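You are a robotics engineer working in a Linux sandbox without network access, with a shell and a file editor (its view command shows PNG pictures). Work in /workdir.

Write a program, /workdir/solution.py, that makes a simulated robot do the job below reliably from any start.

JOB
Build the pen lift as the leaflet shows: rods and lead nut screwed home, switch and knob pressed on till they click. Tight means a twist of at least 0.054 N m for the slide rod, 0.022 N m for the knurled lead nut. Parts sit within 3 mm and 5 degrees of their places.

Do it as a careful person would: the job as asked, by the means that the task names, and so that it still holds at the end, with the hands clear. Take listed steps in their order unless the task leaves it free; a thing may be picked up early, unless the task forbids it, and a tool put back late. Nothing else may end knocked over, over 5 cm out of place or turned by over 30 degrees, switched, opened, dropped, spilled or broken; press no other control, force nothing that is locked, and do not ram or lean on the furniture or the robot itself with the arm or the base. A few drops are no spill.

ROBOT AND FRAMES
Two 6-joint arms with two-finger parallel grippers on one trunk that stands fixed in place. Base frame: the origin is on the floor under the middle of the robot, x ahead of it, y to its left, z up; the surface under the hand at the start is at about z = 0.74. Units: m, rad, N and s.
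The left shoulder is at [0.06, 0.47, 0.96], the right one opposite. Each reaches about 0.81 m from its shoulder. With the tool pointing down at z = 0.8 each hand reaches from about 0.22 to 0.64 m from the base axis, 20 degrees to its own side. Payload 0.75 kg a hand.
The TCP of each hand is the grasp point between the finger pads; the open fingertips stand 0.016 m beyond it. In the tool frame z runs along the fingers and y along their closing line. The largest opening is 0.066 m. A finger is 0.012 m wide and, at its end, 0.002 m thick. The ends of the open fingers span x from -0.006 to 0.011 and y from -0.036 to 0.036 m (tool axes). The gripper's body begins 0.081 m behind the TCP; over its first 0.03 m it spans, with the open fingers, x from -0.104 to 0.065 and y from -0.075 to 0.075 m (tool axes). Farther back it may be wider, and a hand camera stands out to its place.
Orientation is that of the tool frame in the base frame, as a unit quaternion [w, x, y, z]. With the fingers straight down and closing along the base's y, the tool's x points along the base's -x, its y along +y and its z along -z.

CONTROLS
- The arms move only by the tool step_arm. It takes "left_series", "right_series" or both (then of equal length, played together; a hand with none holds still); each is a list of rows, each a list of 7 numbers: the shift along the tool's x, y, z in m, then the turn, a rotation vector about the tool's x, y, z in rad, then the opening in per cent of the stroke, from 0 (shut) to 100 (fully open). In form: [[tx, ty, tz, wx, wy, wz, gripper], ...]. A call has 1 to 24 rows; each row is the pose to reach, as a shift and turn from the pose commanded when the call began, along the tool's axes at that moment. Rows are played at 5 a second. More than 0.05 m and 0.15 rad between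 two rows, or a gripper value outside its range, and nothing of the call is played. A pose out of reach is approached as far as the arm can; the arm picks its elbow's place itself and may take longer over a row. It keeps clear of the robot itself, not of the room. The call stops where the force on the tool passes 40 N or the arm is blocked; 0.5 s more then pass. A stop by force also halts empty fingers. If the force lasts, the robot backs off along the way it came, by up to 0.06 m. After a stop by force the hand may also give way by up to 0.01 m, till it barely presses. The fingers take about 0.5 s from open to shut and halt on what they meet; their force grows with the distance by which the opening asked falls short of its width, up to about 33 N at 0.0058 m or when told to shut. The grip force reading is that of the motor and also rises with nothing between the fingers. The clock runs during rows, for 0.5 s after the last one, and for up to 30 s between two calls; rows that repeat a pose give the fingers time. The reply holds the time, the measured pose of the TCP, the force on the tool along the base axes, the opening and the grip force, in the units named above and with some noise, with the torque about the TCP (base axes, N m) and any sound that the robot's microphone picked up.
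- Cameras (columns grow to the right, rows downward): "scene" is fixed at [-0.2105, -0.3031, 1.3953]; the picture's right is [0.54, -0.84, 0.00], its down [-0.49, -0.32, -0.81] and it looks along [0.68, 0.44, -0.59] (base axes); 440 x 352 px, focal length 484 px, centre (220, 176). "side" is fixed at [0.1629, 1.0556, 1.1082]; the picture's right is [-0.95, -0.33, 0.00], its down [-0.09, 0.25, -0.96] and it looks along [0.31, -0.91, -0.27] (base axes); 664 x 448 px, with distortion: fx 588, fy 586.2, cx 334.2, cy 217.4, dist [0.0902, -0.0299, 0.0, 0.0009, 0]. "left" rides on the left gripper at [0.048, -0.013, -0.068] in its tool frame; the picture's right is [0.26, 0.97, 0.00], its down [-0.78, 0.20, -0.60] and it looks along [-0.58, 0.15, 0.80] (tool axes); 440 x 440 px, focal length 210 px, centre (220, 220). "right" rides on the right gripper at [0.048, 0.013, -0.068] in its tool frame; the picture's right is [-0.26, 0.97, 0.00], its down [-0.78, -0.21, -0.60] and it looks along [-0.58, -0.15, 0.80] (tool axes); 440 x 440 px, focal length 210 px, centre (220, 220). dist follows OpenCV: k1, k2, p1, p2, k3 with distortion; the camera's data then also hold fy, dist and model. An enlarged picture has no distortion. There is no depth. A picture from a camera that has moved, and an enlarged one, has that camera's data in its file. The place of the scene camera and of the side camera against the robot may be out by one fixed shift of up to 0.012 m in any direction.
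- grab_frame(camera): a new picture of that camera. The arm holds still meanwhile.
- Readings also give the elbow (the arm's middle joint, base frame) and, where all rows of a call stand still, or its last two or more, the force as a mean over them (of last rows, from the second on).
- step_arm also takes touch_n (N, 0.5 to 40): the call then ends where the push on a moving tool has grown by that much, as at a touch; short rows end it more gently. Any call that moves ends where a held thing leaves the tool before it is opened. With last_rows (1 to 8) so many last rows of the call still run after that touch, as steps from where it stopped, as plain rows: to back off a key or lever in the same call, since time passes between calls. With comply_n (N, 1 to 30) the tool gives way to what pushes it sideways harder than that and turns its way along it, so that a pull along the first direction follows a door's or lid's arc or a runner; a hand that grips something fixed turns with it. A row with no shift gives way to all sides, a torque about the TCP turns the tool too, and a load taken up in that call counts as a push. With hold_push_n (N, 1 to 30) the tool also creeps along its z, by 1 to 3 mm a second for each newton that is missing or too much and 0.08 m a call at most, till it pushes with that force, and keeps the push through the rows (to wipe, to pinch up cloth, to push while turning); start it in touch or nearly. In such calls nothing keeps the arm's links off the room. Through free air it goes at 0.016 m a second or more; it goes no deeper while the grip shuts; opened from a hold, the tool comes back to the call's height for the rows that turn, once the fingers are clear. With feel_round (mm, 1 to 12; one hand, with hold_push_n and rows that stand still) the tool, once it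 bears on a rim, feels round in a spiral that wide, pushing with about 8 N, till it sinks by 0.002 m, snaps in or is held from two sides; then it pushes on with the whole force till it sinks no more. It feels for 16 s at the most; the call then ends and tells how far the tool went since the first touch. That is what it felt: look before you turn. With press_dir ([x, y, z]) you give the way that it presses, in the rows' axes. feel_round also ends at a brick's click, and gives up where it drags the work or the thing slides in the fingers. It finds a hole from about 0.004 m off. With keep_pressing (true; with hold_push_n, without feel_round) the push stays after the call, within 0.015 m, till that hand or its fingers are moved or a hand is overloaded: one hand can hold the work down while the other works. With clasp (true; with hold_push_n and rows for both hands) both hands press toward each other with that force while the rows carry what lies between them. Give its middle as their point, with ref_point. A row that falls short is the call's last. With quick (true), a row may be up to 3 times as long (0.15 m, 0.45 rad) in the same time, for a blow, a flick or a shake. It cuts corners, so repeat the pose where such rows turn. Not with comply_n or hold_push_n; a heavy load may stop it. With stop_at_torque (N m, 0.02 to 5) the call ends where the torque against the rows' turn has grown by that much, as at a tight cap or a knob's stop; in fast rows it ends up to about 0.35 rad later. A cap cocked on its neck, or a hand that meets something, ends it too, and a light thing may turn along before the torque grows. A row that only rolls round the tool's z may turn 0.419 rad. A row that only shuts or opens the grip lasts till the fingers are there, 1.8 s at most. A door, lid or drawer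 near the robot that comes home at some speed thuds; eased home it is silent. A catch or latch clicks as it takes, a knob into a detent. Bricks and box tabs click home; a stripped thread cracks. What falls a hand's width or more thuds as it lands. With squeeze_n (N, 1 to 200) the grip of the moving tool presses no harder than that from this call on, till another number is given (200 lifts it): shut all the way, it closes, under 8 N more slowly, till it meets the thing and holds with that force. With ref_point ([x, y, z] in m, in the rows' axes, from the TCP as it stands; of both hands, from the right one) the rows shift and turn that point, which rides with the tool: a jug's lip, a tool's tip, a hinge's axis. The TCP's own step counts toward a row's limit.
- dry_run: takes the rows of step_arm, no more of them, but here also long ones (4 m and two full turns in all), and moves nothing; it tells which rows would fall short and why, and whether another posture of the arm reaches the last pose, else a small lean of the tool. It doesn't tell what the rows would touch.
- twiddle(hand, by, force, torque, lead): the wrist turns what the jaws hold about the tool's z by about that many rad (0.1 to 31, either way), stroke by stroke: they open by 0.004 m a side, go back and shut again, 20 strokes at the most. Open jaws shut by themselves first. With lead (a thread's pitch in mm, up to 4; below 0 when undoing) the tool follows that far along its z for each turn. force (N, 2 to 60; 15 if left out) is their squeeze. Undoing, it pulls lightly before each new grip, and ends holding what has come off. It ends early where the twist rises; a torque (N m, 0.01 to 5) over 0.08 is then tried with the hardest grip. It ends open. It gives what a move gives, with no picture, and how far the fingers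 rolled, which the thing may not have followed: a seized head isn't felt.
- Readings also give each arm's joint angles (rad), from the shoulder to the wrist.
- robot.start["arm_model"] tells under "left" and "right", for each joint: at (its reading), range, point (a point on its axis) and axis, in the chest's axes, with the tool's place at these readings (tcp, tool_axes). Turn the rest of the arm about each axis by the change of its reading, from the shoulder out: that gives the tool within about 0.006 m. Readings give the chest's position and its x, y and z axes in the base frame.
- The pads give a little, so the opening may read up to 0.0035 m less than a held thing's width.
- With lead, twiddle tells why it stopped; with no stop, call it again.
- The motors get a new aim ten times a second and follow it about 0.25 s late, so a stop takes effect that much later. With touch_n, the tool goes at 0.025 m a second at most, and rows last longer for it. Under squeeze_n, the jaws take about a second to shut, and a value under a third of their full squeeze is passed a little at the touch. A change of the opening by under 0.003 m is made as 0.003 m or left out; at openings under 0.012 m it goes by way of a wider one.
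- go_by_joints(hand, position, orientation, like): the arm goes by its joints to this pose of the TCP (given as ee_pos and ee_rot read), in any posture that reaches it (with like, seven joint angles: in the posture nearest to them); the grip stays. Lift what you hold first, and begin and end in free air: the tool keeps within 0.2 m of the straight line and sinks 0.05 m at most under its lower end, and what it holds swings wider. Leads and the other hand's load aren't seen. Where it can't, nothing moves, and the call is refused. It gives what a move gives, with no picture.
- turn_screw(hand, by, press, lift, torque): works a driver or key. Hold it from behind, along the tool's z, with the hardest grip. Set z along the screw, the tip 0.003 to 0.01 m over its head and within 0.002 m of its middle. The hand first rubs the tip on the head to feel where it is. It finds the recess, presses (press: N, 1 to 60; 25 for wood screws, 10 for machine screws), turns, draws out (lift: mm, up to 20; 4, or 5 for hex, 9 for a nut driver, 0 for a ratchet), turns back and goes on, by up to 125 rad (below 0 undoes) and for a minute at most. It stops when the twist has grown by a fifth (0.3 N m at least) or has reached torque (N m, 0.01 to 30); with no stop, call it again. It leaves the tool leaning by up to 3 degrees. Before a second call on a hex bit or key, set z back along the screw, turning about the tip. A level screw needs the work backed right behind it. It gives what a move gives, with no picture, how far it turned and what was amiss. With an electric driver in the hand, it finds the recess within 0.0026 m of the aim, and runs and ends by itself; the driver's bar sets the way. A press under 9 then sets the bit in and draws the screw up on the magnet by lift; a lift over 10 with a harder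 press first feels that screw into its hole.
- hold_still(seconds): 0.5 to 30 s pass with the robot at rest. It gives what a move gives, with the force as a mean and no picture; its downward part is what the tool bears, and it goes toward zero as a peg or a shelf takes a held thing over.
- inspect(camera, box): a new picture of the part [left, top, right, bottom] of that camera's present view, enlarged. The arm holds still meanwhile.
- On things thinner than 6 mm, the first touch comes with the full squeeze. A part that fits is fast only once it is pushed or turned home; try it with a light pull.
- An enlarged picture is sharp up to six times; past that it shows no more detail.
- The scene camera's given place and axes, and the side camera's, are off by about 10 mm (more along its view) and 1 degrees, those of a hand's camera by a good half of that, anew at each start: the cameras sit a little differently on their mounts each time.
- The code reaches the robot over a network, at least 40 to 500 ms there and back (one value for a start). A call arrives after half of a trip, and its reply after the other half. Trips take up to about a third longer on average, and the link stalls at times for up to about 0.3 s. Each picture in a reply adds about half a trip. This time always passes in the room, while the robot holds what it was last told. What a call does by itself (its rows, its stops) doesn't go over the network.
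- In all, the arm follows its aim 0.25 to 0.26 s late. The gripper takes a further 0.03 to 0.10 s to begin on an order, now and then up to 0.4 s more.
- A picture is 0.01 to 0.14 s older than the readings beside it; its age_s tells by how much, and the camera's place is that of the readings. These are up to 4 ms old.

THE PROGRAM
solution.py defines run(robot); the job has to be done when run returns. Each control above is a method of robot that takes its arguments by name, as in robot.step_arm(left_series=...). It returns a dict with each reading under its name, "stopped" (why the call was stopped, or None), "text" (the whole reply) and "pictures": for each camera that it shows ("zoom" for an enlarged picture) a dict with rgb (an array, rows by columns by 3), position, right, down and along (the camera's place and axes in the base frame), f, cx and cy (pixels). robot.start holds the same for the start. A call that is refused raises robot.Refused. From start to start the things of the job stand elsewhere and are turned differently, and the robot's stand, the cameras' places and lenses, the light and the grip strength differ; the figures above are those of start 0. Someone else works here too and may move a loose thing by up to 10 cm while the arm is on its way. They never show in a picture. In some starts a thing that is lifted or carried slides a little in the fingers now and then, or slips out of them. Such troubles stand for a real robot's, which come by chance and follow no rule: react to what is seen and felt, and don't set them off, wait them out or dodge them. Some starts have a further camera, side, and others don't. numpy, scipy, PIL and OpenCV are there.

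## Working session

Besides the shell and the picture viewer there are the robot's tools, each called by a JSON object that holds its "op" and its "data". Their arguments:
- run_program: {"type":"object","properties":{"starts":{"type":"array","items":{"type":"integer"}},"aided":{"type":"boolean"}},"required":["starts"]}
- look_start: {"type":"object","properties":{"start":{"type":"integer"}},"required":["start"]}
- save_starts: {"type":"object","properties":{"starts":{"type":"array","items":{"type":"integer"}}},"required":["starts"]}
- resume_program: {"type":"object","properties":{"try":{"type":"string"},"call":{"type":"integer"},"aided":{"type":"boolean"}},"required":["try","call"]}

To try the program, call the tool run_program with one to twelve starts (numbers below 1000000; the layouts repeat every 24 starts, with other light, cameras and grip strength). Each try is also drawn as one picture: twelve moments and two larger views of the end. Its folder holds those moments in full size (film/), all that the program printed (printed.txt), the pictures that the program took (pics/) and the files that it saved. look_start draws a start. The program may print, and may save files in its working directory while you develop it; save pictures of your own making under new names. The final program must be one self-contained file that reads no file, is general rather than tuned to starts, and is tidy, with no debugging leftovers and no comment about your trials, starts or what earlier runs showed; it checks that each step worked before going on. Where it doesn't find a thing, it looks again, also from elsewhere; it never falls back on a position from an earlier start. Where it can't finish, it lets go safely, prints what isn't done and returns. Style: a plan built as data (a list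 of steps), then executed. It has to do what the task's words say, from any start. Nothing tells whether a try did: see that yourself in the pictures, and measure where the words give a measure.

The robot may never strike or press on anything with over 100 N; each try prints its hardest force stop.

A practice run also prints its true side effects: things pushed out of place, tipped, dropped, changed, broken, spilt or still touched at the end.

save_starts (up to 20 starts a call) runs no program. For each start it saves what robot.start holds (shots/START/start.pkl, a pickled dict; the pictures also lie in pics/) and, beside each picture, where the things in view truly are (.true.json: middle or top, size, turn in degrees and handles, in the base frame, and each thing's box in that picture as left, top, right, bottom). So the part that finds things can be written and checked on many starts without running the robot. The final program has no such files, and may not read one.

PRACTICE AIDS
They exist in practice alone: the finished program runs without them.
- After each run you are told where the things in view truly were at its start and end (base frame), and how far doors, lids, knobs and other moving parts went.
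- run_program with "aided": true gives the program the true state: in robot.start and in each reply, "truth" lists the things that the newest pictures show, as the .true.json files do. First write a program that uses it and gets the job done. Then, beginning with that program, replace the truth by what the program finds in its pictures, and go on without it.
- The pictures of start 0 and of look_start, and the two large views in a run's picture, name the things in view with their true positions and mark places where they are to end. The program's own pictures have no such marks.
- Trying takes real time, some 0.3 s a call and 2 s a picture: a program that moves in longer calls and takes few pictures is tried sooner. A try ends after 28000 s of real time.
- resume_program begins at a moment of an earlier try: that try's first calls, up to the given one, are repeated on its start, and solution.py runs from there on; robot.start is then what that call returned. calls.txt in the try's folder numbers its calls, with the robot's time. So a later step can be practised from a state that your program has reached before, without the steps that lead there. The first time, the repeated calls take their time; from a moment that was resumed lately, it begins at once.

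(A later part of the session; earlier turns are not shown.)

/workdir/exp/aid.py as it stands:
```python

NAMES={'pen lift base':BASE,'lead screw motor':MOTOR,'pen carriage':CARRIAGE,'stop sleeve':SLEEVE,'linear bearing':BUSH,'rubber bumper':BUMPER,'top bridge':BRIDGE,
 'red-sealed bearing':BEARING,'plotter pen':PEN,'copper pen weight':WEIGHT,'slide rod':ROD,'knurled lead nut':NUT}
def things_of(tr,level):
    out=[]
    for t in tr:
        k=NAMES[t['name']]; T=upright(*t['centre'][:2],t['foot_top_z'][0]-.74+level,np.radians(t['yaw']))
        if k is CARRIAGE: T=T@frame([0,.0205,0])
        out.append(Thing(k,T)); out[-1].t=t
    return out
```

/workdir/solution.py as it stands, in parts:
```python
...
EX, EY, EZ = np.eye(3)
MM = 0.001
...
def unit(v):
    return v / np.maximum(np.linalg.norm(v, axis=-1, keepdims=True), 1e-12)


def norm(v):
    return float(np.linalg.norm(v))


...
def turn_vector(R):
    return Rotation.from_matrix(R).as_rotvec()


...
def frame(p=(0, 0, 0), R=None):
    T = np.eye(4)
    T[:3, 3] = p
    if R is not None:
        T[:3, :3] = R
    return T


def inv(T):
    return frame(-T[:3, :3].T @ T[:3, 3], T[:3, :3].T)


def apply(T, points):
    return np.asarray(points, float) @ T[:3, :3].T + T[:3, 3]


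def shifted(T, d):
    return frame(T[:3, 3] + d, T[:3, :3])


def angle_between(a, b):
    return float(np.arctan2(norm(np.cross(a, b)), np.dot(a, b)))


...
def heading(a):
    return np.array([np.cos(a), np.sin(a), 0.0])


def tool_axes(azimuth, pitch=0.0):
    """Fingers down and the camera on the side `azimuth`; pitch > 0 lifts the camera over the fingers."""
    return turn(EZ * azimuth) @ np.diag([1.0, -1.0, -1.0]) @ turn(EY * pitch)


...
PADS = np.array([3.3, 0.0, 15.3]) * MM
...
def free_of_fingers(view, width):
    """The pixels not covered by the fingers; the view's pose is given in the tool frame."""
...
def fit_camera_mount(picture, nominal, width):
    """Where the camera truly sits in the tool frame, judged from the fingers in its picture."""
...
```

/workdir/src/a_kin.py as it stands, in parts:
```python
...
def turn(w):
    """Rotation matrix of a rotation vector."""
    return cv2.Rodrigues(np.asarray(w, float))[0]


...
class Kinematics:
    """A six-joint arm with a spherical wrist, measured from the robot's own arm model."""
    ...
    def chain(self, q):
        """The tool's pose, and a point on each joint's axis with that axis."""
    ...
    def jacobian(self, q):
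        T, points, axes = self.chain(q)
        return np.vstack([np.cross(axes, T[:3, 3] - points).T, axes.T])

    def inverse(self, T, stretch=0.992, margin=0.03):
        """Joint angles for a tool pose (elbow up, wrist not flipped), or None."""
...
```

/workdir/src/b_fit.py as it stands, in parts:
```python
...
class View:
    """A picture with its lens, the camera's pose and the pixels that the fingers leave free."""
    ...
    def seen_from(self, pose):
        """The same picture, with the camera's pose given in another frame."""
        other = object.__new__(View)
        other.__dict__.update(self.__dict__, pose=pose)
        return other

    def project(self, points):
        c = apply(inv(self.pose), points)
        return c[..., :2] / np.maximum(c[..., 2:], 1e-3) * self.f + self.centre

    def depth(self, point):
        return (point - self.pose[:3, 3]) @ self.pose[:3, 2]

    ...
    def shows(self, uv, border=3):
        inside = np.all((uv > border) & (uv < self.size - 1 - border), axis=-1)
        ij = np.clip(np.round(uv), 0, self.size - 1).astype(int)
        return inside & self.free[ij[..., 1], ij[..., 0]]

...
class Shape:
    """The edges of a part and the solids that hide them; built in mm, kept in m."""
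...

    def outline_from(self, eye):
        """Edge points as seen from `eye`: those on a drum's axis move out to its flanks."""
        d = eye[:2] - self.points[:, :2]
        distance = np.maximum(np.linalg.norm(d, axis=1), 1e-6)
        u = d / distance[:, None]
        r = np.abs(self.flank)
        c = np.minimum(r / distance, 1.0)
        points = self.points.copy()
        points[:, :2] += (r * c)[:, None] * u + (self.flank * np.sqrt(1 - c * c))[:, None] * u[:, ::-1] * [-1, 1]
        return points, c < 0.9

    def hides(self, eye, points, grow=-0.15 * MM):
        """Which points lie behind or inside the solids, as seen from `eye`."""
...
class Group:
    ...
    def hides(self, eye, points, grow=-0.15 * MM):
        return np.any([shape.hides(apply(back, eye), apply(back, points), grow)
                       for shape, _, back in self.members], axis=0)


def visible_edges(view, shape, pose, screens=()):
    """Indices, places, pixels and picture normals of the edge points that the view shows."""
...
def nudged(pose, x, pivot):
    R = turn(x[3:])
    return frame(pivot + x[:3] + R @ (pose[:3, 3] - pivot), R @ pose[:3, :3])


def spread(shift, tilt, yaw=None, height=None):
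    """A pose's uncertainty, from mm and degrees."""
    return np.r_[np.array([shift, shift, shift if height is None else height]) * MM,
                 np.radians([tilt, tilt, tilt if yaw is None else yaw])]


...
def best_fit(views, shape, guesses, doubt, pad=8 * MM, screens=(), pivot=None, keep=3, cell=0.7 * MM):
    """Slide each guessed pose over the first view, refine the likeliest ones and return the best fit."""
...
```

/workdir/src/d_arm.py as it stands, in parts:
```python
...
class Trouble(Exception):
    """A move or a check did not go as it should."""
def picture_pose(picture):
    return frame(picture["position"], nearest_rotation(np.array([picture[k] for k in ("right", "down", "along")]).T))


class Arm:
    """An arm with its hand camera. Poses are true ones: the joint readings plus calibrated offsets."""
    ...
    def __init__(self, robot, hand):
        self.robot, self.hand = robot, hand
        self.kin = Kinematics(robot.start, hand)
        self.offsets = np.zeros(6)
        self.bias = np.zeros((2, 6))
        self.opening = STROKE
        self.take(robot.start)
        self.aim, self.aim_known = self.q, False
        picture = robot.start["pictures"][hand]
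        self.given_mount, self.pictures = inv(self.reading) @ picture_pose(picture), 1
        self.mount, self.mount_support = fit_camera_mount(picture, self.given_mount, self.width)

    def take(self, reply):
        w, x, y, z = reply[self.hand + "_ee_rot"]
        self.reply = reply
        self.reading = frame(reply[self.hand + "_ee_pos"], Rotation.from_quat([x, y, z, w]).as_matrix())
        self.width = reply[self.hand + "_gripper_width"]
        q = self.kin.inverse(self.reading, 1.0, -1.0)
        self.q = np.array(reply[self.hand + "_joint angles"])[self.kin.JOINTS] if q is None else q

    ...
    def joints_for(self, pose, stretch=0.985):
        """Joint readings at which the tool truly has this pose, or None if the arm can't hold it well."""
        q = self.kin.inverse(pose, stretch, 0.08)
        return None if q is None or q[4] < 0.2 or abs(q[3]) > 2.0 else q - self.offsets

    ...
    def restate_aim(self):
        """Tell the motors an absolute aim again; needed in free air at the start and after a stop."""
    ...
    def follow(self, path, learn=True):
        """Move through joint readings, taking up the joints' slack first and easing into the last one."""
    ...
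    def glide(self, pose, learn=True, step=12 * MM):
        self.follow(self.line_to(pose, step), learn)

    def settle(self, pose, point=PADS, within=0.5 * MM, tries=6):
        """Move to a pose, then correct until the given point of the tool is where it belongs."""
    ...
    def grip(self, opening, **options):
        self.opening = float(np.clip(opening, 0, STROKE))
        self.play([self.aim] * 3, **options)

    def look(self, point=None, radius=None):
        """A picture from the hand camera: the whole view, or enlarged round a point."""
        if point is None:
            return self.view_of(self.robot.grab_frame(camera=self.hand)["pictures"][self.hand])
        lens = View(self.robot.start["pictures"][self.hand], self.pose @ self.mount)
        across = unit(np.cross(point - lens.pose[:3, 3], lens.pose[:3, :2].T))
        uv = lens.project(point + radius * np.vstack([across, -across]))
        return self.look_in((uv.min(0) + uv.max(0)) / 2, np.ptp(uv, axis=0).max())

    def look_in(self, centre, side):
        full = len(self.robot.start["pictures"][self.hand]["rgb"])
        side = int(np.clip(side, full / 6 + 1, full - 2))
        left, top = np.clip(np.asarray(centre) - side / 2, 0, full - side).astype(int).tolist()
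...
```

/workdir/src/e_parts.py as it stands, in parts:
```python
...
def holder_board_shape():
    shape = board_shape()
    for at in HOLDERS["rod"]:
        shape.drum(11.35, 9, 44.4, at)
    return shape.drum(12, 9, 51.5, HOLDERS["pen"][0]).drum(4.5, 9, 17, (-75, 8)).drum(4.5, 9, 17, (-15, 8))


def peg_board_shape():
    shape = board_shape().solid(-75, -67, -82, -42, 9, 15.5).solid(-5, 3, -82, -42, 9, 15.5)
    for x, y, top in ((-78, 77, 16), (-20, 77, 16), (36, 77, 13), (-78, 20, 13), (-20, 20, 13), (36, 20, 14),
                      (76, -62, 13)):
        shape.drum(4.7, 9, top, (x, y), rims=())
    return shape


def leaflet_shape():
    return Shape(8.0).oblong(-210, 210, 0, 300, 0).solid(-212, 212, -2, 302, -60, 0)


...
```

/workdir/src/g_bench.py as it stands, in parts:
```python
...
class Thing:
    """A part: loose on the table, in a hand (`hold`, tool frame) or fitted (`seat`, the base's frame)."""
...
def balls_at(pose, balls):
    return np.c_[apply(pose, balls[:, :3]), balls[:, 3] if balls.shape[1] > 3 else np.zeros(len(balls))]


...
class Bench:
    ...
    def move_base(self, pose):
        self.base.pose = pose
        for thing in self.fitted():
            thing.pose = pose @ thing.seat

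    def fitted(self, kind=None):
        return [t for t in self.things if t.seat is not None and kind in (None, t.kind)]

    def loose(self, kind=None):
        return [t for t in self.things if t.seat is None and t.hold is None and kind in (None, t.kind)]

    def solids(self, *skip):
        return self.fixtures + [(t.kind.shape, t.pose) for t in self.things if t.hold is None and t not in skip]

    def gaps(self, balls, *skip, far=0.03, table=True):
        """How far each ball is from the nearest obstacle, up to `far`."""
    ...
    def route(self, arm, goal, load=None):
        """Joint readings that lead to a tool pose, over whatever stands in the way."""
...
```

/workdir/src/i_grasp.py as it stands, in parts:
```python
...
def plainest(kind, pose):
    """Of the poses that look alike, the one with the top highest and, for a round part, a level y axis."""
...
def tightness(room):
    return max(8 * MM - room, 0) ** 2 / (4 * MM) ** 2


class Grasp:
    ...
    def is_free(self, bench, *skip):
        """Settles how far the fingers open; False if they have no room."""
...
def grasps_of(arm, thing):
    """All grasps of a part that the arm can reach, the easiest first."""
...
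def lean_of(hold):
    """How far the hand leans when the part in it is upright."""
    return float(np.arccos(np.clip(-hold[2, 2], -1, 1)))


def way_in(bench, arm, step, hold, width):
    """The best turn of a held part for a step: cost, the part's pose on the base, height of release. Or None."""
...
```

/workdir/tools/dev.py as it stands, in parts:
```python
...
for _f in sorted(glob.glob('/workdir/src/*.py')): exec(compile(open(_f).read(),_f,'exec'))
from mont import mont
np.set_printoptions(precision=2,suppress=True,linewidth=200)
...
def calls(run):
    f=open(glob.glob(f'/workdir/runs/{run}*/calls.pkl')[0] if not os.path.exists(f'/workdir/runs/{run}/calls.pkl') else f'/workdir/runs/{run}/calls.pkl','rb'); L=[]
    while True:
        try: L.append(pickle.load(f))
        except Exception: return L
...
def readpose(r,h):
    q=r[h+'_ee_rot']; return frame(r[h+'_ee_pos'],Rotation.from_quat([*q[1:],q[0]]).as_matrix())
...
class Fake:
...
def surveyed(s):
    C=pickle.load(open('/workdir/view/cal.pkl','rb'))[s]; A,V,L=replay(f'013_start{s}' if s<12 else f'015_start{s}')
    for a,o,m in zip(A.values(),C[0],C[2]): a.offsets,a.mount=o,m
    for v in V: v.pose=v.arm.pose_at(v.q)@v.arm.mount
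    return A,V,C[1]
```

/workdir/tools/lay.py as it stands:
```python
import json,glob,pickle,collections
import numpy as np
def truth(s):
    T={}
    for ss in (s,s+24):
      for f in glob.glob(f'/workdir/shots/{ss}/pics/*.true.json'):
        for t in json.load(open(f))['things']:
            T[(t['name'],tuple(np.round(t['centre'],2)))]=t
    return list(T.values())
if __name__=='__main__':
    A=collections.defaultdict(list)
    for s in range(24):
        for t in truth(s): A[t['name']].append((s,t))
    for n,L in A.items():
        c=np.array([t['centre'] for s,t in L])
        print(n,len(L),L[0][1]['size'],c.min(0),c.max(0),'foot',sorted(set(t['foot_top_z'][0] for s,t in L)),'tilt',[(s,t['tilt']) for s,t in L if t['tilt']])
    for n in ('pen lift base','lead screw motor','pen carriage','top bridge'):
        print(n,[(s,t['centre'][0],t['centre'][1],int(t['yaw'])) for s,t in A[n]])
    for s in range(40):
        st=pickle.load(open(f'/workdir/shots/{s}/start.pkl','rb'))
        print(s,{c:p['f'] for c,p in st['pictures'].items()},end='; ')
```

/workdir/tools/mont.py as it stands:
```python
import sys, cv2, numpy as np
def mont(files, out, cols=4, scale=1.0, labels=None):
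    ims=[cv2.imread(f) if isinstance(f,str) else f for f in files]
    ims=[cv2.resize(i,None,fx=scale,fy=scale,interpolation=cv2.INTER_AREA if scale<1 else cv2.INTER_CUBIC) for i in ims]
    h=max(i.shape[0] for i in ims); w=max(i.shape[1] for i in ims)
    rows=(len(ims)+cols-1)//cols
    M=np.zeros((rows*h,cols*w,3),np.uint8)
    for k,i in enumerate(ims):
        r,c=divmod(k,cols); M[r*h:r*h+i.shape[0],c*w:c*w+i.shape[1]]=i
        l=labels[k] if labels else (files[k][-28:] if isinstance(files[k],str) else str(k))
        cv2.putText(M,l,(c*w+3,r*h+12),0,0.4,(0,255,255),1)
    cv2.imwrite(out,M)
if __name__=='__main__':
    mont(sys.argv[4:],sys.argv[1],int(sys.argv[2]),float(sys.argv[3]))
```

```bash
cd /workdir && cat > src/k_build.py <<'E'


# ---------------------------------------------------------------- the work itself

class Builder:
    def __init__(self, robot):
        self.robot = robot
        self.left, self.right = self.arms = [Arm(robot, "left"), Arm(robot, "right")]
        self.bench = Bench()

    def park(self, arm):
        place = frame([0.3, 1.2 * arm.kin.shoulder[1], 1.03], tool_axes(np.pi))
        if norm(arm.pose[:3, 3] - place[:3, 3]) > 0.05:
            self.move(arm, place)

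    def move(self, arm, goal):
        if not arm.aim_known:
            arm.restate_aim()
        arm.follow(self.bench.route(arm, goal, arm.load))

    def travel(self, arm, goal):
        self.park(self.right if arm is self.left else self.left)
        self.move(arm, goal)

    def screens(self, arm, thing, *skip):
        """What may hide a thing from an arm's camera."""
        near = [(shape, pose) for shape, pose in self.bench.solids(thing, *skip)
                if norm(pose[:2, 3] - thing.pose[:2, 3]) < 0.2]
        if arm.load and arm.load is not thing:
            near.append((arm.load.kind.shape, arm.pose @ arm.load.hold))
        return near

    def pick(self, grasp):
        arm, thing = grasp.arm, grasp.thing
        arm.opening = grasp.opening
        self.travel(arm, grasp.hover)
        pinch = apply(inv(grasp.hold), PADS)
        view = arm.look(thing.middle, min(thing.kind.radius + 10 * MM, 0.07))
        fit = best_fit([view], thing.kind.shape, [thing.pose], spread(4, 0.5, 3 if thing.kind.folds else 0.01, 0.5),
                       screens=self.screens(arm, thing))
        show("hover " + thing.kind.name, view, thing.kind.shape, fit, thing.pose)  #D
        thing.pose = fit.pose
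        grasp.pose = thing.pose @ inv(grasp.hold)
        arm.glide(shifted(grasp.pose, grasp.up * (grasp.over + 6 * MM)))
        miss = arm.settle(grasp.pose, within=0.8 * MM, tries=3)
        arm.grip(0)
        log("gripped", miss / MM, arm.width / MM, arm.reply[arm.hand + "_finger_force"])  #D
        if abs(arm.width + 1.5 * MM - grasp.width) > 3.5 * MM:
            raise Trouble(f"the {thing.kind.name} is not between the fingers")
        arm.load, thing.hold = thing, inv(arm.pose) @ thing.pose
        thing.hold[1, 3] -= apply(thing.hold, pinch)[1]
        lift = 55 * MM if thing.kind in (ROD, PEN) else HOVER
        arm.glide(shifted(arm.pose, EZ * lift), step=6 * MM)
        self.check_hold(arm)

    def check_hold(self, arm):
        """Measures how the part sits in the fingers."""
        thing = arm.load
        view = arm.look_at(apply(arm.pose @ thing.hold, thing.kind.shape.skin), 6 * MM).seen_from(arm.mount)
        guesses = [nudged(thing.hold, np.r_[0, 0, 0, 0, a, 0], PADS) for a in (0, -0.06, 0.06, -0.15, 0.15)]
        doubt = np.r_[np.array([3, 0.15, 3]) * MM, np.radians([1, 5, 2 if thing.kind.folds else 0.5])]
        fit = best_fit([view], thing.kind.shape, guesses, doubt, 4 * MM, pivot=apply(inv(thing.hold), PADS), cell=0.5 * MM)
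        show("held " + thing.kind.name, view, thing.kind.shape, fit, thing.hold)  #D
        thing.hold = fit.pose

    def sighting_pose(self, arm, entry, target):
        """A pose near the entry from which the camera sees the target past the held part."""
        ring = target + 9 * MM * np.array([heading(a) for a in np.arange(8) * np.pi / 4])
        best = None
        for d, a in [(d, a) for d in (0.015, 0.03, 0.045) for a in np.arange(12) * np.pi / 6]:
            pose = shifted(entry, d * heading(a) + EZ * 14 * MM)
            if arm.joints_for(pose) is None:
                continue
            held, lens = pose @ arm.load.hold, arm.lens(pose)
            hidden = arm.load.kind.shape.hides(apply(inv(held), lens.pose[:3, 3]), apply(inv(held), ring), MM)
            room = min(self.bench.room(arm, [pose], arm.width),
                       self.bench.gaps(balls_at(held, arm.load.kind.shape.skin)).min() - 3 * MM)
            cost = (10 * np.mean(hidden | ~lens.shows(lens.project(ring), 20)) + 3 * tightness(room) + d / 0.03
                    + 2 * angle_between(lens.pose[:3, 3] - target, EZ))
            if best is None or cost < best[0]:
                best = cost, pose
        return best[1]

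    def insert(self, step):
        arm, bench = self.left, self.bench
        thing = arm.load
        way = way_in(bench, arm, step, thing.hold, arm.width)
        if way is None:
            raise Trouble(f"the {thing.kind.name} can't go in as it is held")
        _, seat, fall = way
        place = bench.base.pose @ seat
        entry = shifted(place @ inv(thing.hold), EZ * step.entries[0])
        self.travel(arm, self.sighting_pose(arm, entry, place[:3, 3] + EZ * step.entries[0]))
        view = arm.look_at(apply(bench.base.pose, BASE.shape.points), 8 * MM)
        fit = best_fit([view], BASE.shape, [bench.base.pose], spread(4, 0.01, 2, 0.5), screens=self.screens(arm, bench.base), cell=MM)
        show("base", view, BASE.shape, fit, bench.base.pose)  #D
        bench.move_base(fit.pose)
        place = bench.base.pose @ seat
        target = place[:3, 3] + EZ * step.entries[0]
        guide = min(bench.fitted(step.guide), key=lambda t: norm(t.pose[:2, 3] - target[:2]))
        view = arm.look(target, 35 * MM if step.kind is MOTOR else 16 * MM)
        local = apply(inv(guide.pose), target)
        fit = best_fit([view], guide.kind.shape.near(local, 40 * MM if step.kind is MOTOR else 20 * MM), [guide.pose], spread(2, 0.01, 0.3, 0.05), 3 * MM, self.screens(arm, guide), local, cell=0.35 * MM)
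        show("guide " + guide.kind.name, view, guide.kind.shape, fit, guide.pose)  #D
        place = shifted(place, apply(fit.pose, local) - target)
        self.check_hold(arm)
        home = place @ inv(thing.hold)
        self.home, self.fall = home, fall  #D
        self.slide_in(arm, home, step, fall)
        getattr(self, step.finish)(arm, home, step)
        thing.hold, thing.seat, arm.load = None, seat, None
        bench.move_base(bench.base.pose)
        arm.glide(shifted(home, EZ * max(step.entries[0] + 0.01 - (apply(home, PADS) - place[:3, 3])[2], 0.045)))
        for view in (arm.look(thing.middle, thing.kind.radius + 15 * MM),):  #D
            fit = best_fit([view], thing.kind.shape, [thing.pose], spread(0.7, 0.5, 2, 4), screens=self.screens(arm, thing))  #D
            show("placed " + thing.kind.name, view, thing.kind.shape, fit, thing.pose)  #D

    def slide_in(self, arm, home, step, fall):
        tip = arm.load.hold[:3, 3]

        def height():
            return (apply(arm.pose, tip) - apply(home, tip))[2]

        for entry in step.entries:
            if entry < fall:
                break
            if height() > entry + 6 * MM:
                miss = arm.settle(shifted(home, EZ * (entry + 4 * MM)), tip, 0.7 * MM, 4)
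                log("over entry", entry / MM, miss / MM)  #D
            arm.glide(shifted(home, EZ * (entry - 8 * MM)), False, 2 * MM)
            log("entered", (apply(arm.pose, tip) - apply(home, tip) - EZ * entry) / MM)  #D
            if step.finish != "release" and entry == step.entries[-1]:
                return
            for radius in (1.2 * MM, 2.2 * MM):
                if height() < entry - 4 * MM:
                    break
                self.wiggle(arm, shifted(home, EZ * (entry - 8 * MM)), radius)
                log("wiggled", (apply(arm.pose, tip) - apply(home, tip) - EZ * entry) / MM)  #D
            if height() > entry - 4 * MM:
                raise Trouble(f"the {step.kind.name} does not go on")
        arm.glide(shifted(home, EZ * (fall or -3 * MM)), False, 5 * MM)
        log("down", (apply(arm.pose, tip) - apply(home, tip)) / MM, fall / MM)  #D

    def wiggle(self, arm, centre, radius):
        circle = [shifted(centre, radius * heading(a)) for a in np.arange(11) * np.pi / 5]
        arm.follow([arm.joints_for(pose, 0.997) for pose in circle + [centre]], False)

    def release(self, arm, home, step):
        arm.grip(arm.width + 9 * MM)
E
python3 - <<'E'
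s=open('src/d_arm.py').read()
s=s.replace('''        lens = View(self.robot.start["pictures"][self.hand], self.pose @ self.mount)
        across = unit(np.cross(point - lens.pose[:3, 3], lens.pose[:3, :2].T))
        uv = lens.project(point + radius * np.vstack([across, -across]))
        return self.look_in((uv.min(0) + uv.max(0)) / 2, np.ptp(uv, axis=0).max())

    def look_in(self, centre, side):
        full = len(self.robot.start["pictures"][self.hand]["rgb"])
''','''        return self.look_at(point[None], radius)

    def lens(self, pose=None):
        """The camera's whole view as it would be at a tool pose."""
        if self.whole_width != self.width:
            self.whole.pose, self.whole_width = self.mount, self.width
            self.whole.free = free_of_fingers(self.whole, self.width)
        return self.whole.seen_from((self.pose if pose is None else pose) @ self.mount)

    def look_at(self, points, margin):
        lens = self.lens()
        uv = np.vstack([lens.project(points + side * margin * unit(np.cross(points - lens.pose[:3, 3], axis)))
                        for axis in lens.pose[:3, :2].T for side in (-1, 1)])
        uv = np.clip(uv, 0, lens.size)
        return self.look_in((uv.min(0) + uv.max(0)) / 2, np.ptp(uv, axis=0).max())

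    def look_in(self, centre, side):
        full = self.whole.size.min()
''')
s=s.replace('''        self.mount, self.mount_support = fit_camera_mount(picture, self.given_mount, self.width)
''','''        self.mount, self.mount_support = fit_camera_mount(picture, self.given_mount, self.width)
        self.whole, self.whole_width = View(picture, self.mount), None
        self.load = None
''')
open('src/d_arm.py','w').write(s)
s=open('src/b_fit.py').read()
s=s.replace('''    def outline_from(self, eye):
        """Edge points''','''    def near(self, point, radius):
        """The same solids, with only the edges near a point."""
        other, keep = Shape(), np.linalg.norm(self.points - point, axis=1) < radius
        other.points, other.tangents, other.flank = self.points[keep], self.tangents[keep], self.flank[keep]
        other.drums, other.blocks = self.drums, self.blocks
        return other

    def outline_from(self, eye):
        """Edge points''')
open('src/b_fit.py','w').write(s)
E
cat > exp/rec.py <<'E'

import pickle, os, traceback
np.set_printoptions(precision=1,suppress=True,linewidth=200)
REC=None
class Rec:
    """dev only: logs every call and reply"""
    def __init__(s, robot):
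        global REC; REC=s
        s.r=robot; s.start=robot.start; s.Refused=robot.Refused; s.tag=''; s.n=0; s.clock=0; s.last=robot.start; s.truth=[]
        s.f=open('calls.pkl','wb'); pickle.dump(('start','',{},robot.start),s.f); s.log=open('log.txt','w'); os.makedirs('dbg',exist_ok=True)
    def __getattr__(s,name):
        def call(**kw):
            r=getattr(s.r,name)(**kw); s.n+=1; s.last=r; s.clock=r.get('clock',s.clock); s.truth=r.get('truth') or s.truth
            q=dict(r); q['pictures']={k:dict(p,rgb=cv2.imencode('.jpg',np.asarray(p['rgb'])[:,:,::-1],[cv2.IMWRITE_JPEG_QUALITY,97,cv2.IMWRITE_JPEG_SAMPLING_FACTOR,cv2.IMWRITE_JPEG_SAMPLING_FACTOR_444])[1]) for k,p in (r.get('pictures') or {}).items()}
            pickle.dump((name,s.tag,kw,q),s.f); s.f.flush()
            extra={k:v for k,v in r.items() if not k.startswith(('left_','right_','chest')) and k not in('text','clock','truth','pictures','arm_model') and v}
            if extra: log('   **',name,extra)
            return r
        return call
def log(*a):
    t=' '.join('%.2f'%x if isinstance(x,(float,np.floating)) else str(x) for x in a)
    if REC is None: print(t)
    else: REC.log.write('%d %ds %s\n'%(REC.n,REC.clock,t)); REC.log.flush()
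def show(tag,view,shape,fit,guess):
    loc=apply(inv(fit.pose),fit.pivot) if hasattr(fit,'pivot') else np.zeros(3)
    log(tag,'sup %.2f n %d'%(fit.support,fit.count),(apply(fit.pose,loc)-apply(guess,loc))/MM,np.degrees(turn_vector(fit.pose[:3,:3]@guess[:3,:3].T)))
    im=view.rgb[:,:,::-1].copy()
    for u in visible_edges(view,shape,fit.pose)[2]: cv2.circle(im,tuple((u*16).astype(int).tolist()),8,(255,0,255),-1,cv2.LINE_AA,4)
    if REC: cv2.imwrite('dbg/%04d_%s.jpg'%(REC.n,tag.replace(' ','_')),im)
    else: SHOWN.append((tag,im))
SHOWN=[]
KINDS={k.name:k for k in list(globals().values()) if isinstance(k,Kind)}
def state_of(B):
    b=B.bench
    return dict(arms=[{k:v for k,v in a.__dict__.items() if isinstance(v,(np.ndarray,float,int,bool,np.bool_))}|dict(load=b.things.index(a.load) if a.load else None) for a in B.arms],
        things=[(t.kind.name,{k:v for k,v in t.__dict__.items() if k!='kind'}) for t in b.things],fix=[p for s,p in b.fixtures],start=B.robot.start,
        bench={k:v for k,v in b.__dict__.items() if isinstance(v,(np.ndarray,float))},extra={k:v for k,v in B.__dict__.items() if isinstance(v,(np.ndarray,float))})
def save(B,name):
    pickle.dump(state_of(B),open('state_%s.pkl'%name,'wb')); log('SAVED',name,'at call',REC.n)
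def restore(robot,path):
    S=pickle.load(open(path,'rb')); now=robot.start; robot.start=S['start']; B=Builder(robot); b=B.bench; b.__dict__.update(S['bench']); B.__dict__.update(S['extra'])
    b.fixtures=list(zip([holder_board_shape(),peg_board_shape(),leaflet_shape()],S['fix']))
    for n,d in S['things']:
        t=Thing(KINDS[n],None); t.__dict__.update(d); b.things.append(t)
    b.base=b.fitted(BASE)[0]
    for a,d in zip(B.arms,S['arms']):
        a.__dict__.update(d); a.load=None if d['load'] is None else b.things[d['load']]; a.whole_width=None
        if now and 'left_ee_pos' in now: a.take(now)
    return B
def told(*names):
    for t in REC.truth:
        if any(n in t['name'] for n in names): log('   true',t['name'],t['centre'],t['yaw'],'tilt',t['tilt'],t['foot_top_z'])
def peek(B,point,r=0.06,cams=('scene','side')):
    for c in cams:
        p=B.robot.start['pictures'].get(c)
        if not p: continue
        v=View(p,picture_pose(p)); u=v.project(point); h=max(r*v.f/v.depth(point),30)
        box=[int(max(0,u[0]-h)),int(max(0,u[1]-h)),int(min(v.size[0],u[0]+h)),int(min(v.size[1],u[1]+h))]
        cv2.imwrite('dbg/%04d_%s.jpg'%(REC.n+1,c),np.asarray(REC.inspect(camera=c,box=box)['pictures']['zoom']['rgb'])[:,:,::-1])
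E
cat >> exp/aid.py <<'E'
def aided_builder(robot):
    """dev: calibration from the stored survey, things from the truth"""
    import sys; sys.path.insert(0,'/workdir/tools'); from lay import truth
    s=int(os.getcwd().split('start')[-1])%24; off,P,mounts=pickle.load(open('/workdir/view/cal.pkl','rb'))[s]
    B=Builder(robot); b=B.bench
    for a,o,m in zip(B.arms,off,mounts): a.offsets,a.mount=o,m
    b.level=P[0][2,3]; b.fixtures=[(holder_board_shape(),P[0]),(peg_board_shape(),P[1])]
    b.base=Thing(BASE,P[2]); b.base.seat=np.eye(4); b.things=[b.base]+[t for t in things_of(truth(s),b.level) if t.kind is not BASE]
    return B
def direct(B,st):
    opts=[]
    for th in B.bench.loose(st.kind):
        th.pose=plainest(th.kind,th.pose)
        for g in grasps_of(B.left,th):
            if lean_of(g.hold)<st.pitch+.07 and g.is_free(B.bench) and way_in(B.bench,B.left,st,g.hold,g.width): opts.append(g); break
    return min(opts,key=lambda g:g.cost)
E
cat > exp/e9.py <<'E'
def run(robot):
    robot=Rec(robot); B=aided_builder(robot); a=B.left
    try:
        B.pick(direct(B,PLAN[0])); save(B,'motor_held'); told('motor')
        B.insert(PLAN[0]); told('motor','base'); peek(B,B.bench.base.middle+EZ*.04,.1); save(B,'motor')
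        B.pick(direct(B,PLAN[1])); peek(B,apply(a.pose@a.load.hold,[0,0,.05]),.07); told('rod'); save(B,'rod_held')
        def screw(arm,home,step):
            peek(B,apply(a.pose@a.load.hold,[0,0,.0]),.03); told('rod'); save(B,'rod_in'); raise Trouble('end')
        B.screw=screw
        B.insert(PLAN[1])
    except Exception: log(traceback.format_exc())
E
cat > tools/mk.sh <<'E'
#!/bin/bash
cd /workdir; cat src/*.py exp/rec.py exp/aid.py exp/$1.py > solution.py; python3 -c "import ast;ast.parse(open('solution.py').read())"
E
cat > tools/dbg.py <<'E'
# dbg.py RUN cols scale [lo hi | pattern...]
import sys,glob,os
sys.path.insert(0,'/workdir/tools'); from mont import mont
if os.path.exists('/workdir/view/m.png'): os.remove('/workdir/view/m.png')
F=sorted(glob.glob(f'/workdir/runs/{sys.argv[1]}/dbg/*.jpg') or glob.glob(f'/workdir/runs/{sys.argv[1]}*/dbg/*.jpg')); A=sys.argv[4:]
num=lambda f:int(os.path.basename(f)[:4])
def ok(f,a):
    if ':' in a: lo,hi=map(int,a.split(':')); return lo<=num(f)<=hi
    return num(f)==int(a) if a.isdigit() else a in os.path.basename(f)
if A: F=[f for f in F if any(ok(f,a) for a in A)]
F=F[:60]
mont(F,'/workdir/view/m.png',int(sys.argv[2]),float(sys.argv[3]),[f.split('start')[1].split('/')[0]+' '+os.path.basename(f)[:-4] for f in F])
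E
chmod +x tools/mk.sh; tools/mk.sh e9; sed -i 's|^from mont import mont|from mont import mont\nexec(open("/workdir/exp/rec.py").read())|' tools/dev.py
```

```text
(no output)
```

{"op": "run_program", "data": {"starts": [0], "aided": true}}

```text
start 0: the program ran to its end; ended at 46 s after 22 calls; force stops 0; side effects: pl motor is still touched; picture: runs/016_start0/film.png
truly, at the start (base frame, m): pen lift base middle [0.507, 0.233, 0.755], turned -102.0 degrees; lead screw motor middle [0.67, 0.546, 0.817], turned -27.0 degrees; pen carriage middle [0.373, 0.44, 0.759], turned -90.0 degrees; stop sleeve middle [0.504, 0.496, 0.766], turned -147.0 degrees; linear bearing middle [0.298, -0.144, 0.754], turned -13.0 degrees; rubber bumper middle [0.47, 0.058, 0.754], turned -90.0 degrees; stop sleeve middle [0.443, 0.473, 0.766], turned -90.0 degrees; linear bearing middle [0.409, -0.076, 0.763], turned 63.0 degrees; rubber bumper middle [0.47, 0.0, 0.754], turned -90.0 degrees; top bridge middle [0.406, 0.055, 0.763], turned -153.0 degrees; red-sealed bearing middle [0.47, -0.056, 0.758], turned -90.0 degrees; plotter pen middle [0.447, 0.386, 0.803], turned -90.0 degrees; copper pen weight middle [0.609, 0.165, 0.747], turned -172.0 degrees; slide rod middle [0.511, 0.453, 0.81], turned -90.0 degrees; slide rod middle [0.511, 0.388, 0.81], turned -90.0 degrees; knurled lead nut middle [0.272, -0.073, 0.748], turned 53.0 degrees
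truly, at the end (base frame, m): pen lift base middle [0.507, 0.233, 0.755], turned -102.0 degrees; lead screw motor middle [0.518, 0.228, 0.839], turned -101.0 degrees; pen carriage middle [0.373, 0.44, 0.759], turned -90.0 degrees; stop sleeve middle [0.504, 0.496, 0.766], turned -147.0 degrees; linear bearing middle [0.298, -0.144, 0.754], turned -13.0 degrees; rubber bumper middle [0.47, 0.058, 0.754], turned -90.0 degrees; stop sleeve middle [0.443, 0.473, 0.766], turned -90.0 degrees; linear bearing middle [0.409, -0.076, 0.763], turned 63.0 degrees; rubber bumper middle [0.47, 0.0, 0.754], turned -90.0 degrees; top bridge middle [0.406, 0.055, 0.763], turned -153.0 degrees; red-sealed bearing middle [0.47, -0.056, 0.758], turned -90.0 degrees; plotter pen middle [0.447, 0.386, 0.803], turned -90.0 degrees; copper pen weight middle [0.609, 0.165, 0.747], turned -172.0 degrees; slide rod middle [0.511, 0.453, 0.81], turned -90.0 degrees; slide rod middle [0.511, 0.388, 0.81], turned -90.0 degrees; knurled lead nut middle [0.272, -0.073, 0.748], turned 53.0 degrees
```

```bash
cd /workdir && cut -c1-200 runs/016_start0/log.txt; python3 tools/dbg.py 016 3 1.2
```

```text
2 5s    ** step_arm {"right joints allow a turn about the tool's z of": [3.316, -2.618]}
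4 10s    ** step_arm {"left joints allow a turn about the tool's z of": [3.142, -2.793]}
5 10s hover motor sup 0.60 n 386 [ 1.4  2.4 -0.8] [ 0.  -0.1  0.1]
6 12s    ** step_arm {"left joints allow a turn about the tool's z of": [3.316, -2.793]}
7 15s    ** step_arm {"left joints allow a turn about the tool's z of": [3.316, -2.793]}
8 17s    ** step_arm {"left joints allow a turn about the tool's z of": [3.316, -2.793]}
9 18s    ** step_arm {"left joints allow a turn about the tool's z of": [3.316, -2.793]}
10 20s    ** step_arm {"left joints allow a turn about the tool's z of": [3.316, -2.793]}
11 22s    ** step_arm {"left joints allow a turn about the tool's z of": [3.316, -2.793]}
11 22s gripped [-0.6 -0.3 -1.8] 7.30 33.10
12 24s    ** step_arm {"left joints allow a turn about the tool's z of": [3.316, -2.793]}
13 24s held motor sup 0.74 n 356 [ 0.2  0.1 -0.4] [-0.5 -1.2 -0.2]
13 24s SAVED motor_held at call 13
13 24s    true lead screw motor [0.669, 0.546, 0.846] -26.00 tilt 1 [0.768, 0.923]
14 30s    ** step_arm {"left joints allow a turn about the tool's z of": [2.269, -3.665]}
15 30s base sup 0.75 n 228 [-0.3 -0.6  0.6] [-0.  0.  0.]
16 30s guide base sup 0.64 n 74 [ 0.3  0.1 -0. ] [ 0. -0.  0.]
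17 30s held motor sup 0.72 n 355 [ 0.2 -0.  -0. ] [-0.  -0.1 -0.1]
18 33s    ** step_arm {"left joints allow a turn about the tool's z of": [2.269, -3.665]}
19 35s    ** step_arm {"left joints allow a turn about the tool's z of": [2.269, -3.665]}
19 35s over entry 7.40 [ 0.2 -0.3 -0.1]
20 38s    ** step_arm {"left joints allow a turn about the tool's z of": [2.269, -3.665]}
20 38s entered [ 4.6 -4.2  0.4]
21 42s    ** step_arm {"left joints allow a turn about the tool's z of": [2.269, -3.665]}
21 42s wiggled [ 3.7 -5.2  1. ]
22 45s    ** step_arm {"left joints allow a turn about the tool's z of": [2.269, -3.665]}
22 45s wiggled [ 3.6 -4.1  0.6]
22 45s Traceback (most recent call last):
  File "solution.py", line 1423, in run
    B.insert(PLAN[0]); told('motor','base'); peek(B,B.bench.base.middle+EZ*.04,.1); save(B,'motor')
    ~~~~~~~~^^^^^^^^^
  File "solution.py", line 1293, in insert
    self.slide_in(arm, home, step, fall)
    ~~~~~~~~~~~~~^^^^^^^^^^^^^^^^^^^^^^^
  File "solution.py", line 1324, in slide_in
    raise Trouble(f"the {step.kind.name} does not go on")
<run_path>.Trouble: the motor does not go on
```

View /workdir/view/m.png

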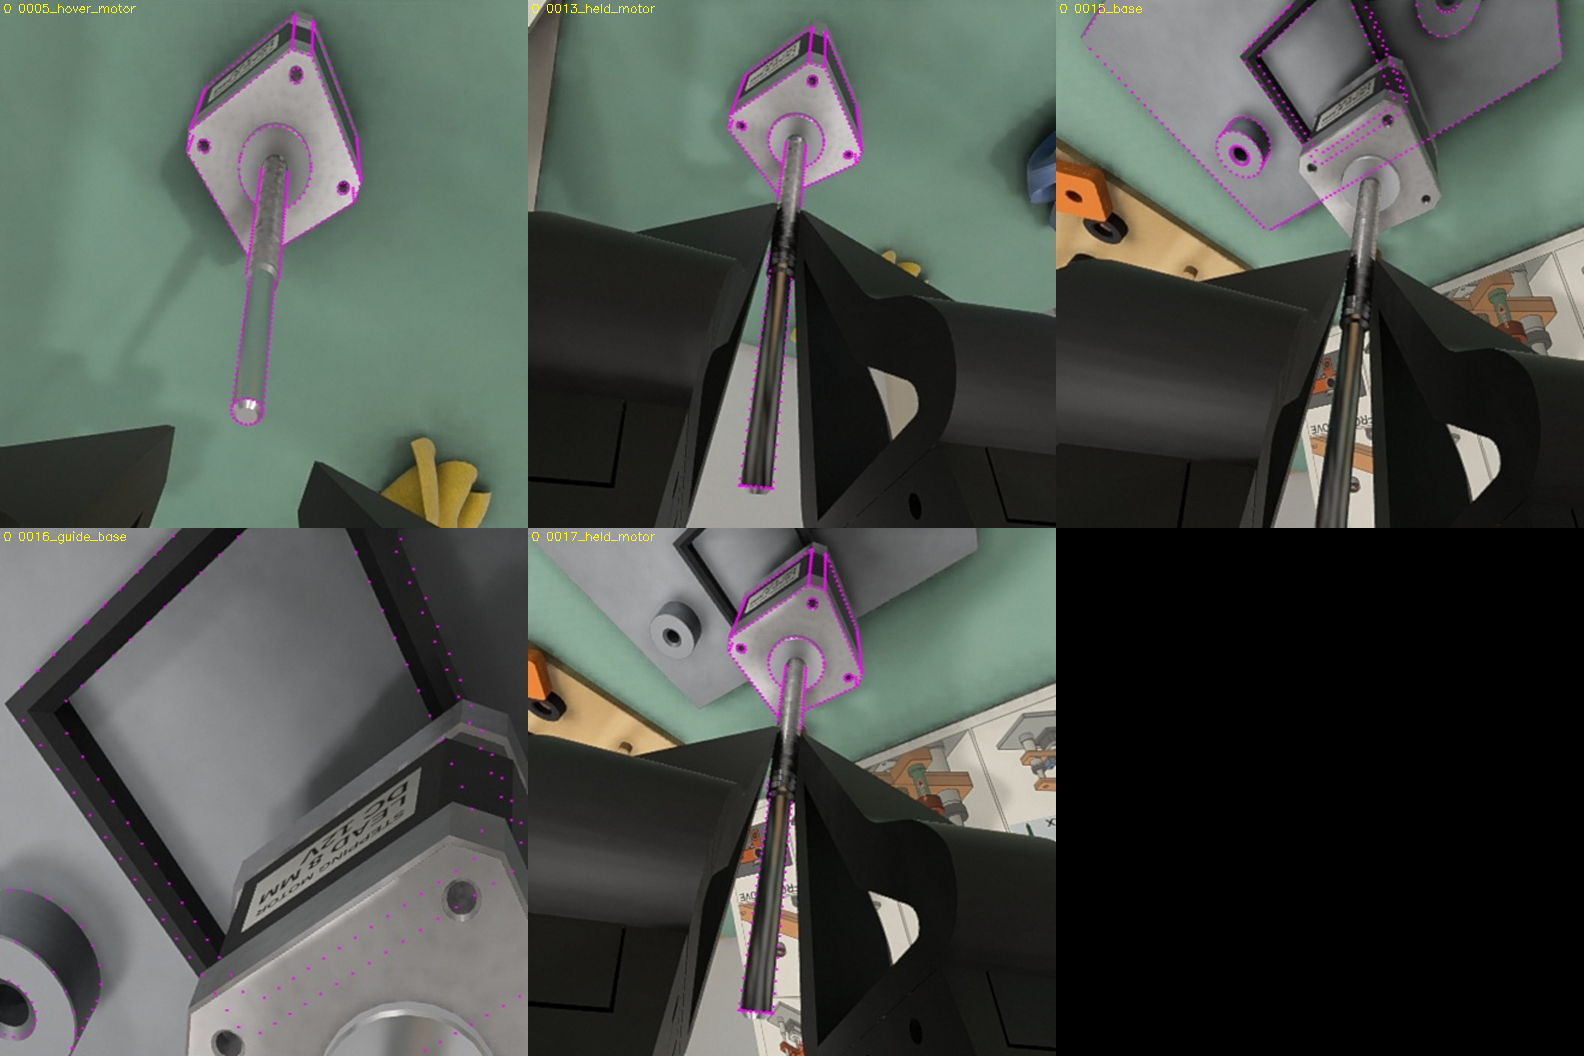

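```bash
cd /workdir && sed -i "s/not k.startswith(('left_','right_','chest'))/not k.startswith(('left_','right_','chest','left joints','right joints'))/" exp/rec.py && cat > tools/aims.py <<'E'
exec(open('/workdir/tools/dev.py').read())
np.set_printoptions(precision=1)
L=calls(sys.argv[1]); h=sys.argv[2]; a=Arm(Fake(L[0][3] if 'arm_model' in L[0][3] else calls('013_start0')[0][3]),h); aim=None
for i,(n,t,kw,r) in enumerate(L):
    if n=='go_by_joints' and kw['hand']==h:
        w,x,y,z=kw['orientation']; aim=frame(kw['position'],Rotation.from_quat([x,y,z,w]).as_matrix())
    elif n=='step_arm' and h+'_series' in kw and aim is not None:
        s=kw[h+'_series'][-1]; aim=aim@frame(s[:3],turn(s[3:6]))
    else: continue
    a.take(r); F=np.r_[r[h+'_ft_force'],r[h+'_torque']]
    if int(sys.argv[3])<=i<=int(sys.argv[4]): print(i,t,'q-aim',(a.q-a.kin.inverse(aim,1,-1))*1e3,'F',F[:3],F[3:]*1e3,'tau',a.kin.jacobian(a.q).T@F,'p',a.reading[:3,3]*1e3)
E
python3 tools/aims.py 016 left 0 30; python3 -c "
exec(open('/workdir/tools/dev.py').read()); print(calls('016')[20][3]['text'])"
```

```text
3  q-aim [ 1.4 19.4  5.7 -2.8  1.9 -0.2] F [ 4.1 -3.4  1.6] [160. 290.   0.] tau [-0.1 -0.1 -1.4  0.  -0.7 -0. ] p [ 365.8  203.  1004.3]
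4  q-aim [ 0.8  1.8 25.   0.8 -5.3 -3. ] F [-25.3  -3.4  -3.2] [ -30. -230.   10.] tau [0.1 2.6 6.5 0.2 4.8 0. ] p [666.2 546.8 924.3]
6  q-aim [ 1.8  1.6  6.4  1.   1.4 -6.6] F [-1.3 -0.6  3.6] [ 40. 250. -30.] tau [ 0.3 -1.9 -0.8 -0.   0.3 -0.1] p [666.4 547.2 911.4]
7  q-aim [ -0.6  11.9 -13.1   6.5  14.3 -13.8] F [ 2.8 -0.2  6. ] [-90. 340.  50.] tau [ 0.3 -3.7 -2.5  0.1 -0.6  0.1] p [668.5 548.2 834.2]
8  q-aim [ 2.7 55.8 -5.6 -4.  11.3  7.2] F [19.5  2.3 -3.9] [  0. 420.   0.] tau [ 0.1  0.3 -3.7 -0.1 -3.1 -0. ] p [666.5 548.6 834.3]
9  q-aim [-2.  55.4 -6.4 -0.2 10.3  1.7] F [24.8  3.2 -3.5] [-60. 320.  20.] tau [ 0.  -0.6 -5.5 -0.  -4.2  0. ] p [667.4 549.8 835.3]
10  q-aim [-2.8  6.5 14.   0.   1.  -4.6] F [-22.4  -2.2   0.5] [   0. -310.  -50.] tau [-0.4  2.2  5.8  0.   3.9 -0. ] p [668.3 548.9 837.1]
11  q-aim [-2.5  8.3 10.1  0.   3.1 -4.4] F [-23.6  -2.    1.6] [  10. -270.  -30.] tau [-0.6  1.7  5.8 -0.1  4.1 -0. ] p [668.8 548.8 837.2]
12  q-aim [-0.3 63.2 19.5 -3.3 -3.   4.7] F [ -3.1   0.  -11.1] [  60. -330.   20.] tau [-0.3  6.8  4.4  0.   1.   0. ] p [667.6 548.  865.5]
14  q-aim [-3.6  9.1  4.7 -2.1  2.1 -6.5] F [ 3.8 -0.6  2. ] [ 110.  320. -110.] tau [-0.5 -1.1 -1.5 -0.  -0.5 -0. ] p [546.5 235.4 871.1]
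18  q-aim [-4.7 56.1 -0.2 -1.3  1.9 -8. ] F [18.9 -7.5 -6.1] [ 140.  250. -140.] tau [-0.9  1.4 -4.5  0.  -3.3 -0.1] p [518.2 233.3 862.9]
19  q-aim [-2.5 54.  14.2 -3.2  3.1 -0.6] F [ -0.8   0.3 -11.1] [-150. -260.   70.] tau [-0.   5.5  3.5 -0.4  0.4  0. ] p [518.3 232.4 866.1]
20  q-aim [ 0.7 -3.6 -9.   3.6  3.3 11. ] F [ 7.7 -2.4 12.2] [  70.  600. -160.] tau [-0.6 -6.5 -6.   0.6 -1.5  0. ] p [521.4 230.  862.3]
21  q-aim [ 1.2 38.2 -3.9  2.4 -0.7  8.9] F [16.6 -6.9  0.7] [-110.  470.  -50.] tau [-0.8 -1.7 -5.8  0.6 -3.   0.1] p [520.2 229.  862.9]
22  q-aim [-0.5 40.6 -7.5  0.3  4.8  9.1] F [17.2 -6.9 -1.5] [-170.  330.   10.] tau [-1.  -0.8 -5.4  0.5 -3.2  0.1] p [520.5 229.8 862.5]
clock: 38.3
left_ee_pos: [0.5214, 0.23, 0.8623]
left_ee_rot: [0.151, 0.441, 0.879, -0.1]
left_ft_force: [7.7, -2.4, 12.2]
left_torque: [0.07, 0.6, -0.16]
left_gripper_width: 0.0073
left_finger_force: 33.6
left_joint angles: [0.396, 0.51, 0.0, 1.56, 0.304, 0.803, -0.717]
left_elbow: [0.2431, 0.3931, 1.193]
right_ee_pos: [0.2962, -0.5657, 1.0313]
right_ee_rot: [-0.001, -0.014, 1.0, -0.013]
right_ft_force: [3.8, -1.0, -0.3]
right_torque: [-0.03, 0.07, 0.02]
right_gripper_width: 0.0659
right_finger_force: 0.0
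right_joint angles: [-0.365, -0.344, 0.0, 2.019, -0.026, 1.459, -0.389]
right_elbow: [0.018, -0.454, 1.2629]
left joints allow a turn about the tool's z of: [2.269, -3.665]
chest position: [-0.0002, -0.0001, 0.9598]
chest axes: [[1.0, 0.0, 0.0002], [0.0, 1.0, 0.0001], [-0.0002, -0.0001, 1.0]]
```

```bash
cd /workdir && cat > tools/lagdata.py <<'E'
def lagdata(run):
    L=calls(run); out=[]
    for hi,h in enumerate(('left','right')):
        k=Kinematics(L[0][3],h); aim=None; qp=None
        for i,(n,t,kw,r) in enumerate(L):
            if h+'_ee_pos' not in r: continue
            q=k.inverse(readpose(r,h),1,-1)
            if n=='go_by_joints' and kw['hand']==h:
                w,x,y,z=kw['orientation']; aim=frame(kw['position'],Rotation.from_quat([x,y,z,w]).as_matrix())
            elif n=='step_arm' and h+'_series' in kw and aim is not None and not r['stopped'] and 'hold_push_n' not in kw:
                S=kw[h+'_series']; qa=[k.inverse(aim@frame(s[:3],turn(s[3:6])),1,-1) for s in S[-3:]]; aim=aim@frame(S[-1][:3],turn(S[-1][3:6]))
                if len(qa)==3 and all(x is not None for x in qa) and q is not None and qp is not None: out.append((hi,i,q,q-qa[-1],qa[-1]-qa[0],q-qp,S[-1][6]))
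            elif kw.get('hand')==h or h+'_series' in kw: aim=None
            qp=q
    return out
E
cat > /tmp/a.py <<'E'
exec(open('/workdir/tools/dev.py').read()); exec(open('/workdir/tools/lagdata.py').read())
D=[(s,*d) for s in range(24) for d in lagdata(f'013_start{s}' if s<12 else f'015_start{s}')]
k=Kinematics(calls('013_start0')[0][3],'left')
def loads(q):
    T,p,_=k.chain(q); u=heading(k.side*q[0]); P=np.array([p[2],p[3],p[3]+.09*T[:3,2]])
    return 9.81*np.dot([.75,.35,.8],(P-p[0])@u),9.81*np.dot([0,.35,.8],(P-p[2])@u),9.81*.8*(P[2]-p[3])@u
S=np.array([d[0]*2+d[1] for d in D]); Q=np.array([d[3] for d in D]); E=np.array([d[4] for d in D])*1e3; V=np.array([d[5] for d in D])*1e3; Ld=np.array([loads(q) for q in Q])
ims=[]
for j in range(6):
    m=np.abs(V[:,j])>2; d=np.sign(V[:,j]); l=Ld[:,[0,0,1,2,2,2][j]]
    X=np.c_[np.ones(len(d)),l,-d,-d*l]; c=np.linalg.lstsq(X[m],E[m,j],rcond=None)[0]; r=E[:,j]-X@c
    per=np.array([np.linalg.lstsq(X[m&(S==s)][:,[0,2]],r[m&(S==s)],rcond=None)[0] for s in range(0,48,2)])
    print(j,m.sum(),c,'res',r[m].std().round(1),'per-start sd',per.std(0),'load',l.min().round(1),l.max().round(1))
    im=np.full((300,400,3),255,np.uint8)
    for x,y,dd in zip(l[m],E[m,j],d[m]): cv2.circle(im,(int(20+360*(x-l.min())/np.ptp(l)),int(200-y*3)),2,(0,0,255) if dd>0 else (255,0,0),-1)
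    for y in range(-30,61,10): cv2.putText(im,str(y),(0,200-3*y),0,.3,0)
    ims.append(im)
mont(ims,'view/m.png',3)
E
rm -f view/m.png; python3 /tmp/a.py
```

```text
0 396 [-0.02 -0.02  4.36 -0.19] res 1.8 per-start sd [0.58 0.6 ] load 2.8 8.1
1 323 [ 2.28  3.17 10.68  1.27] res 3.0 per-start sd [1.2  1.25] load 2.8 8.1
2 375 [10.49 -1.28 23.2  -4.73] res 4.9 per-start sd [1.7  1.81] load 3.1 3.6
3 240 [ -0.97 -16.24   3.06 -27.89] res 2.0 per-start sd [1.06 0.67] load -0.1 0.2
4 323 [ 0.47  5.55  2.92 -6.25] res 3.8 per-start sd [1.42 1.84] load -0.1 0.2
5 420 [-0.08  0.21  4.21  0.68] res 3.0 per-start sd [0.74 0.97] load -0.1 0.2
```

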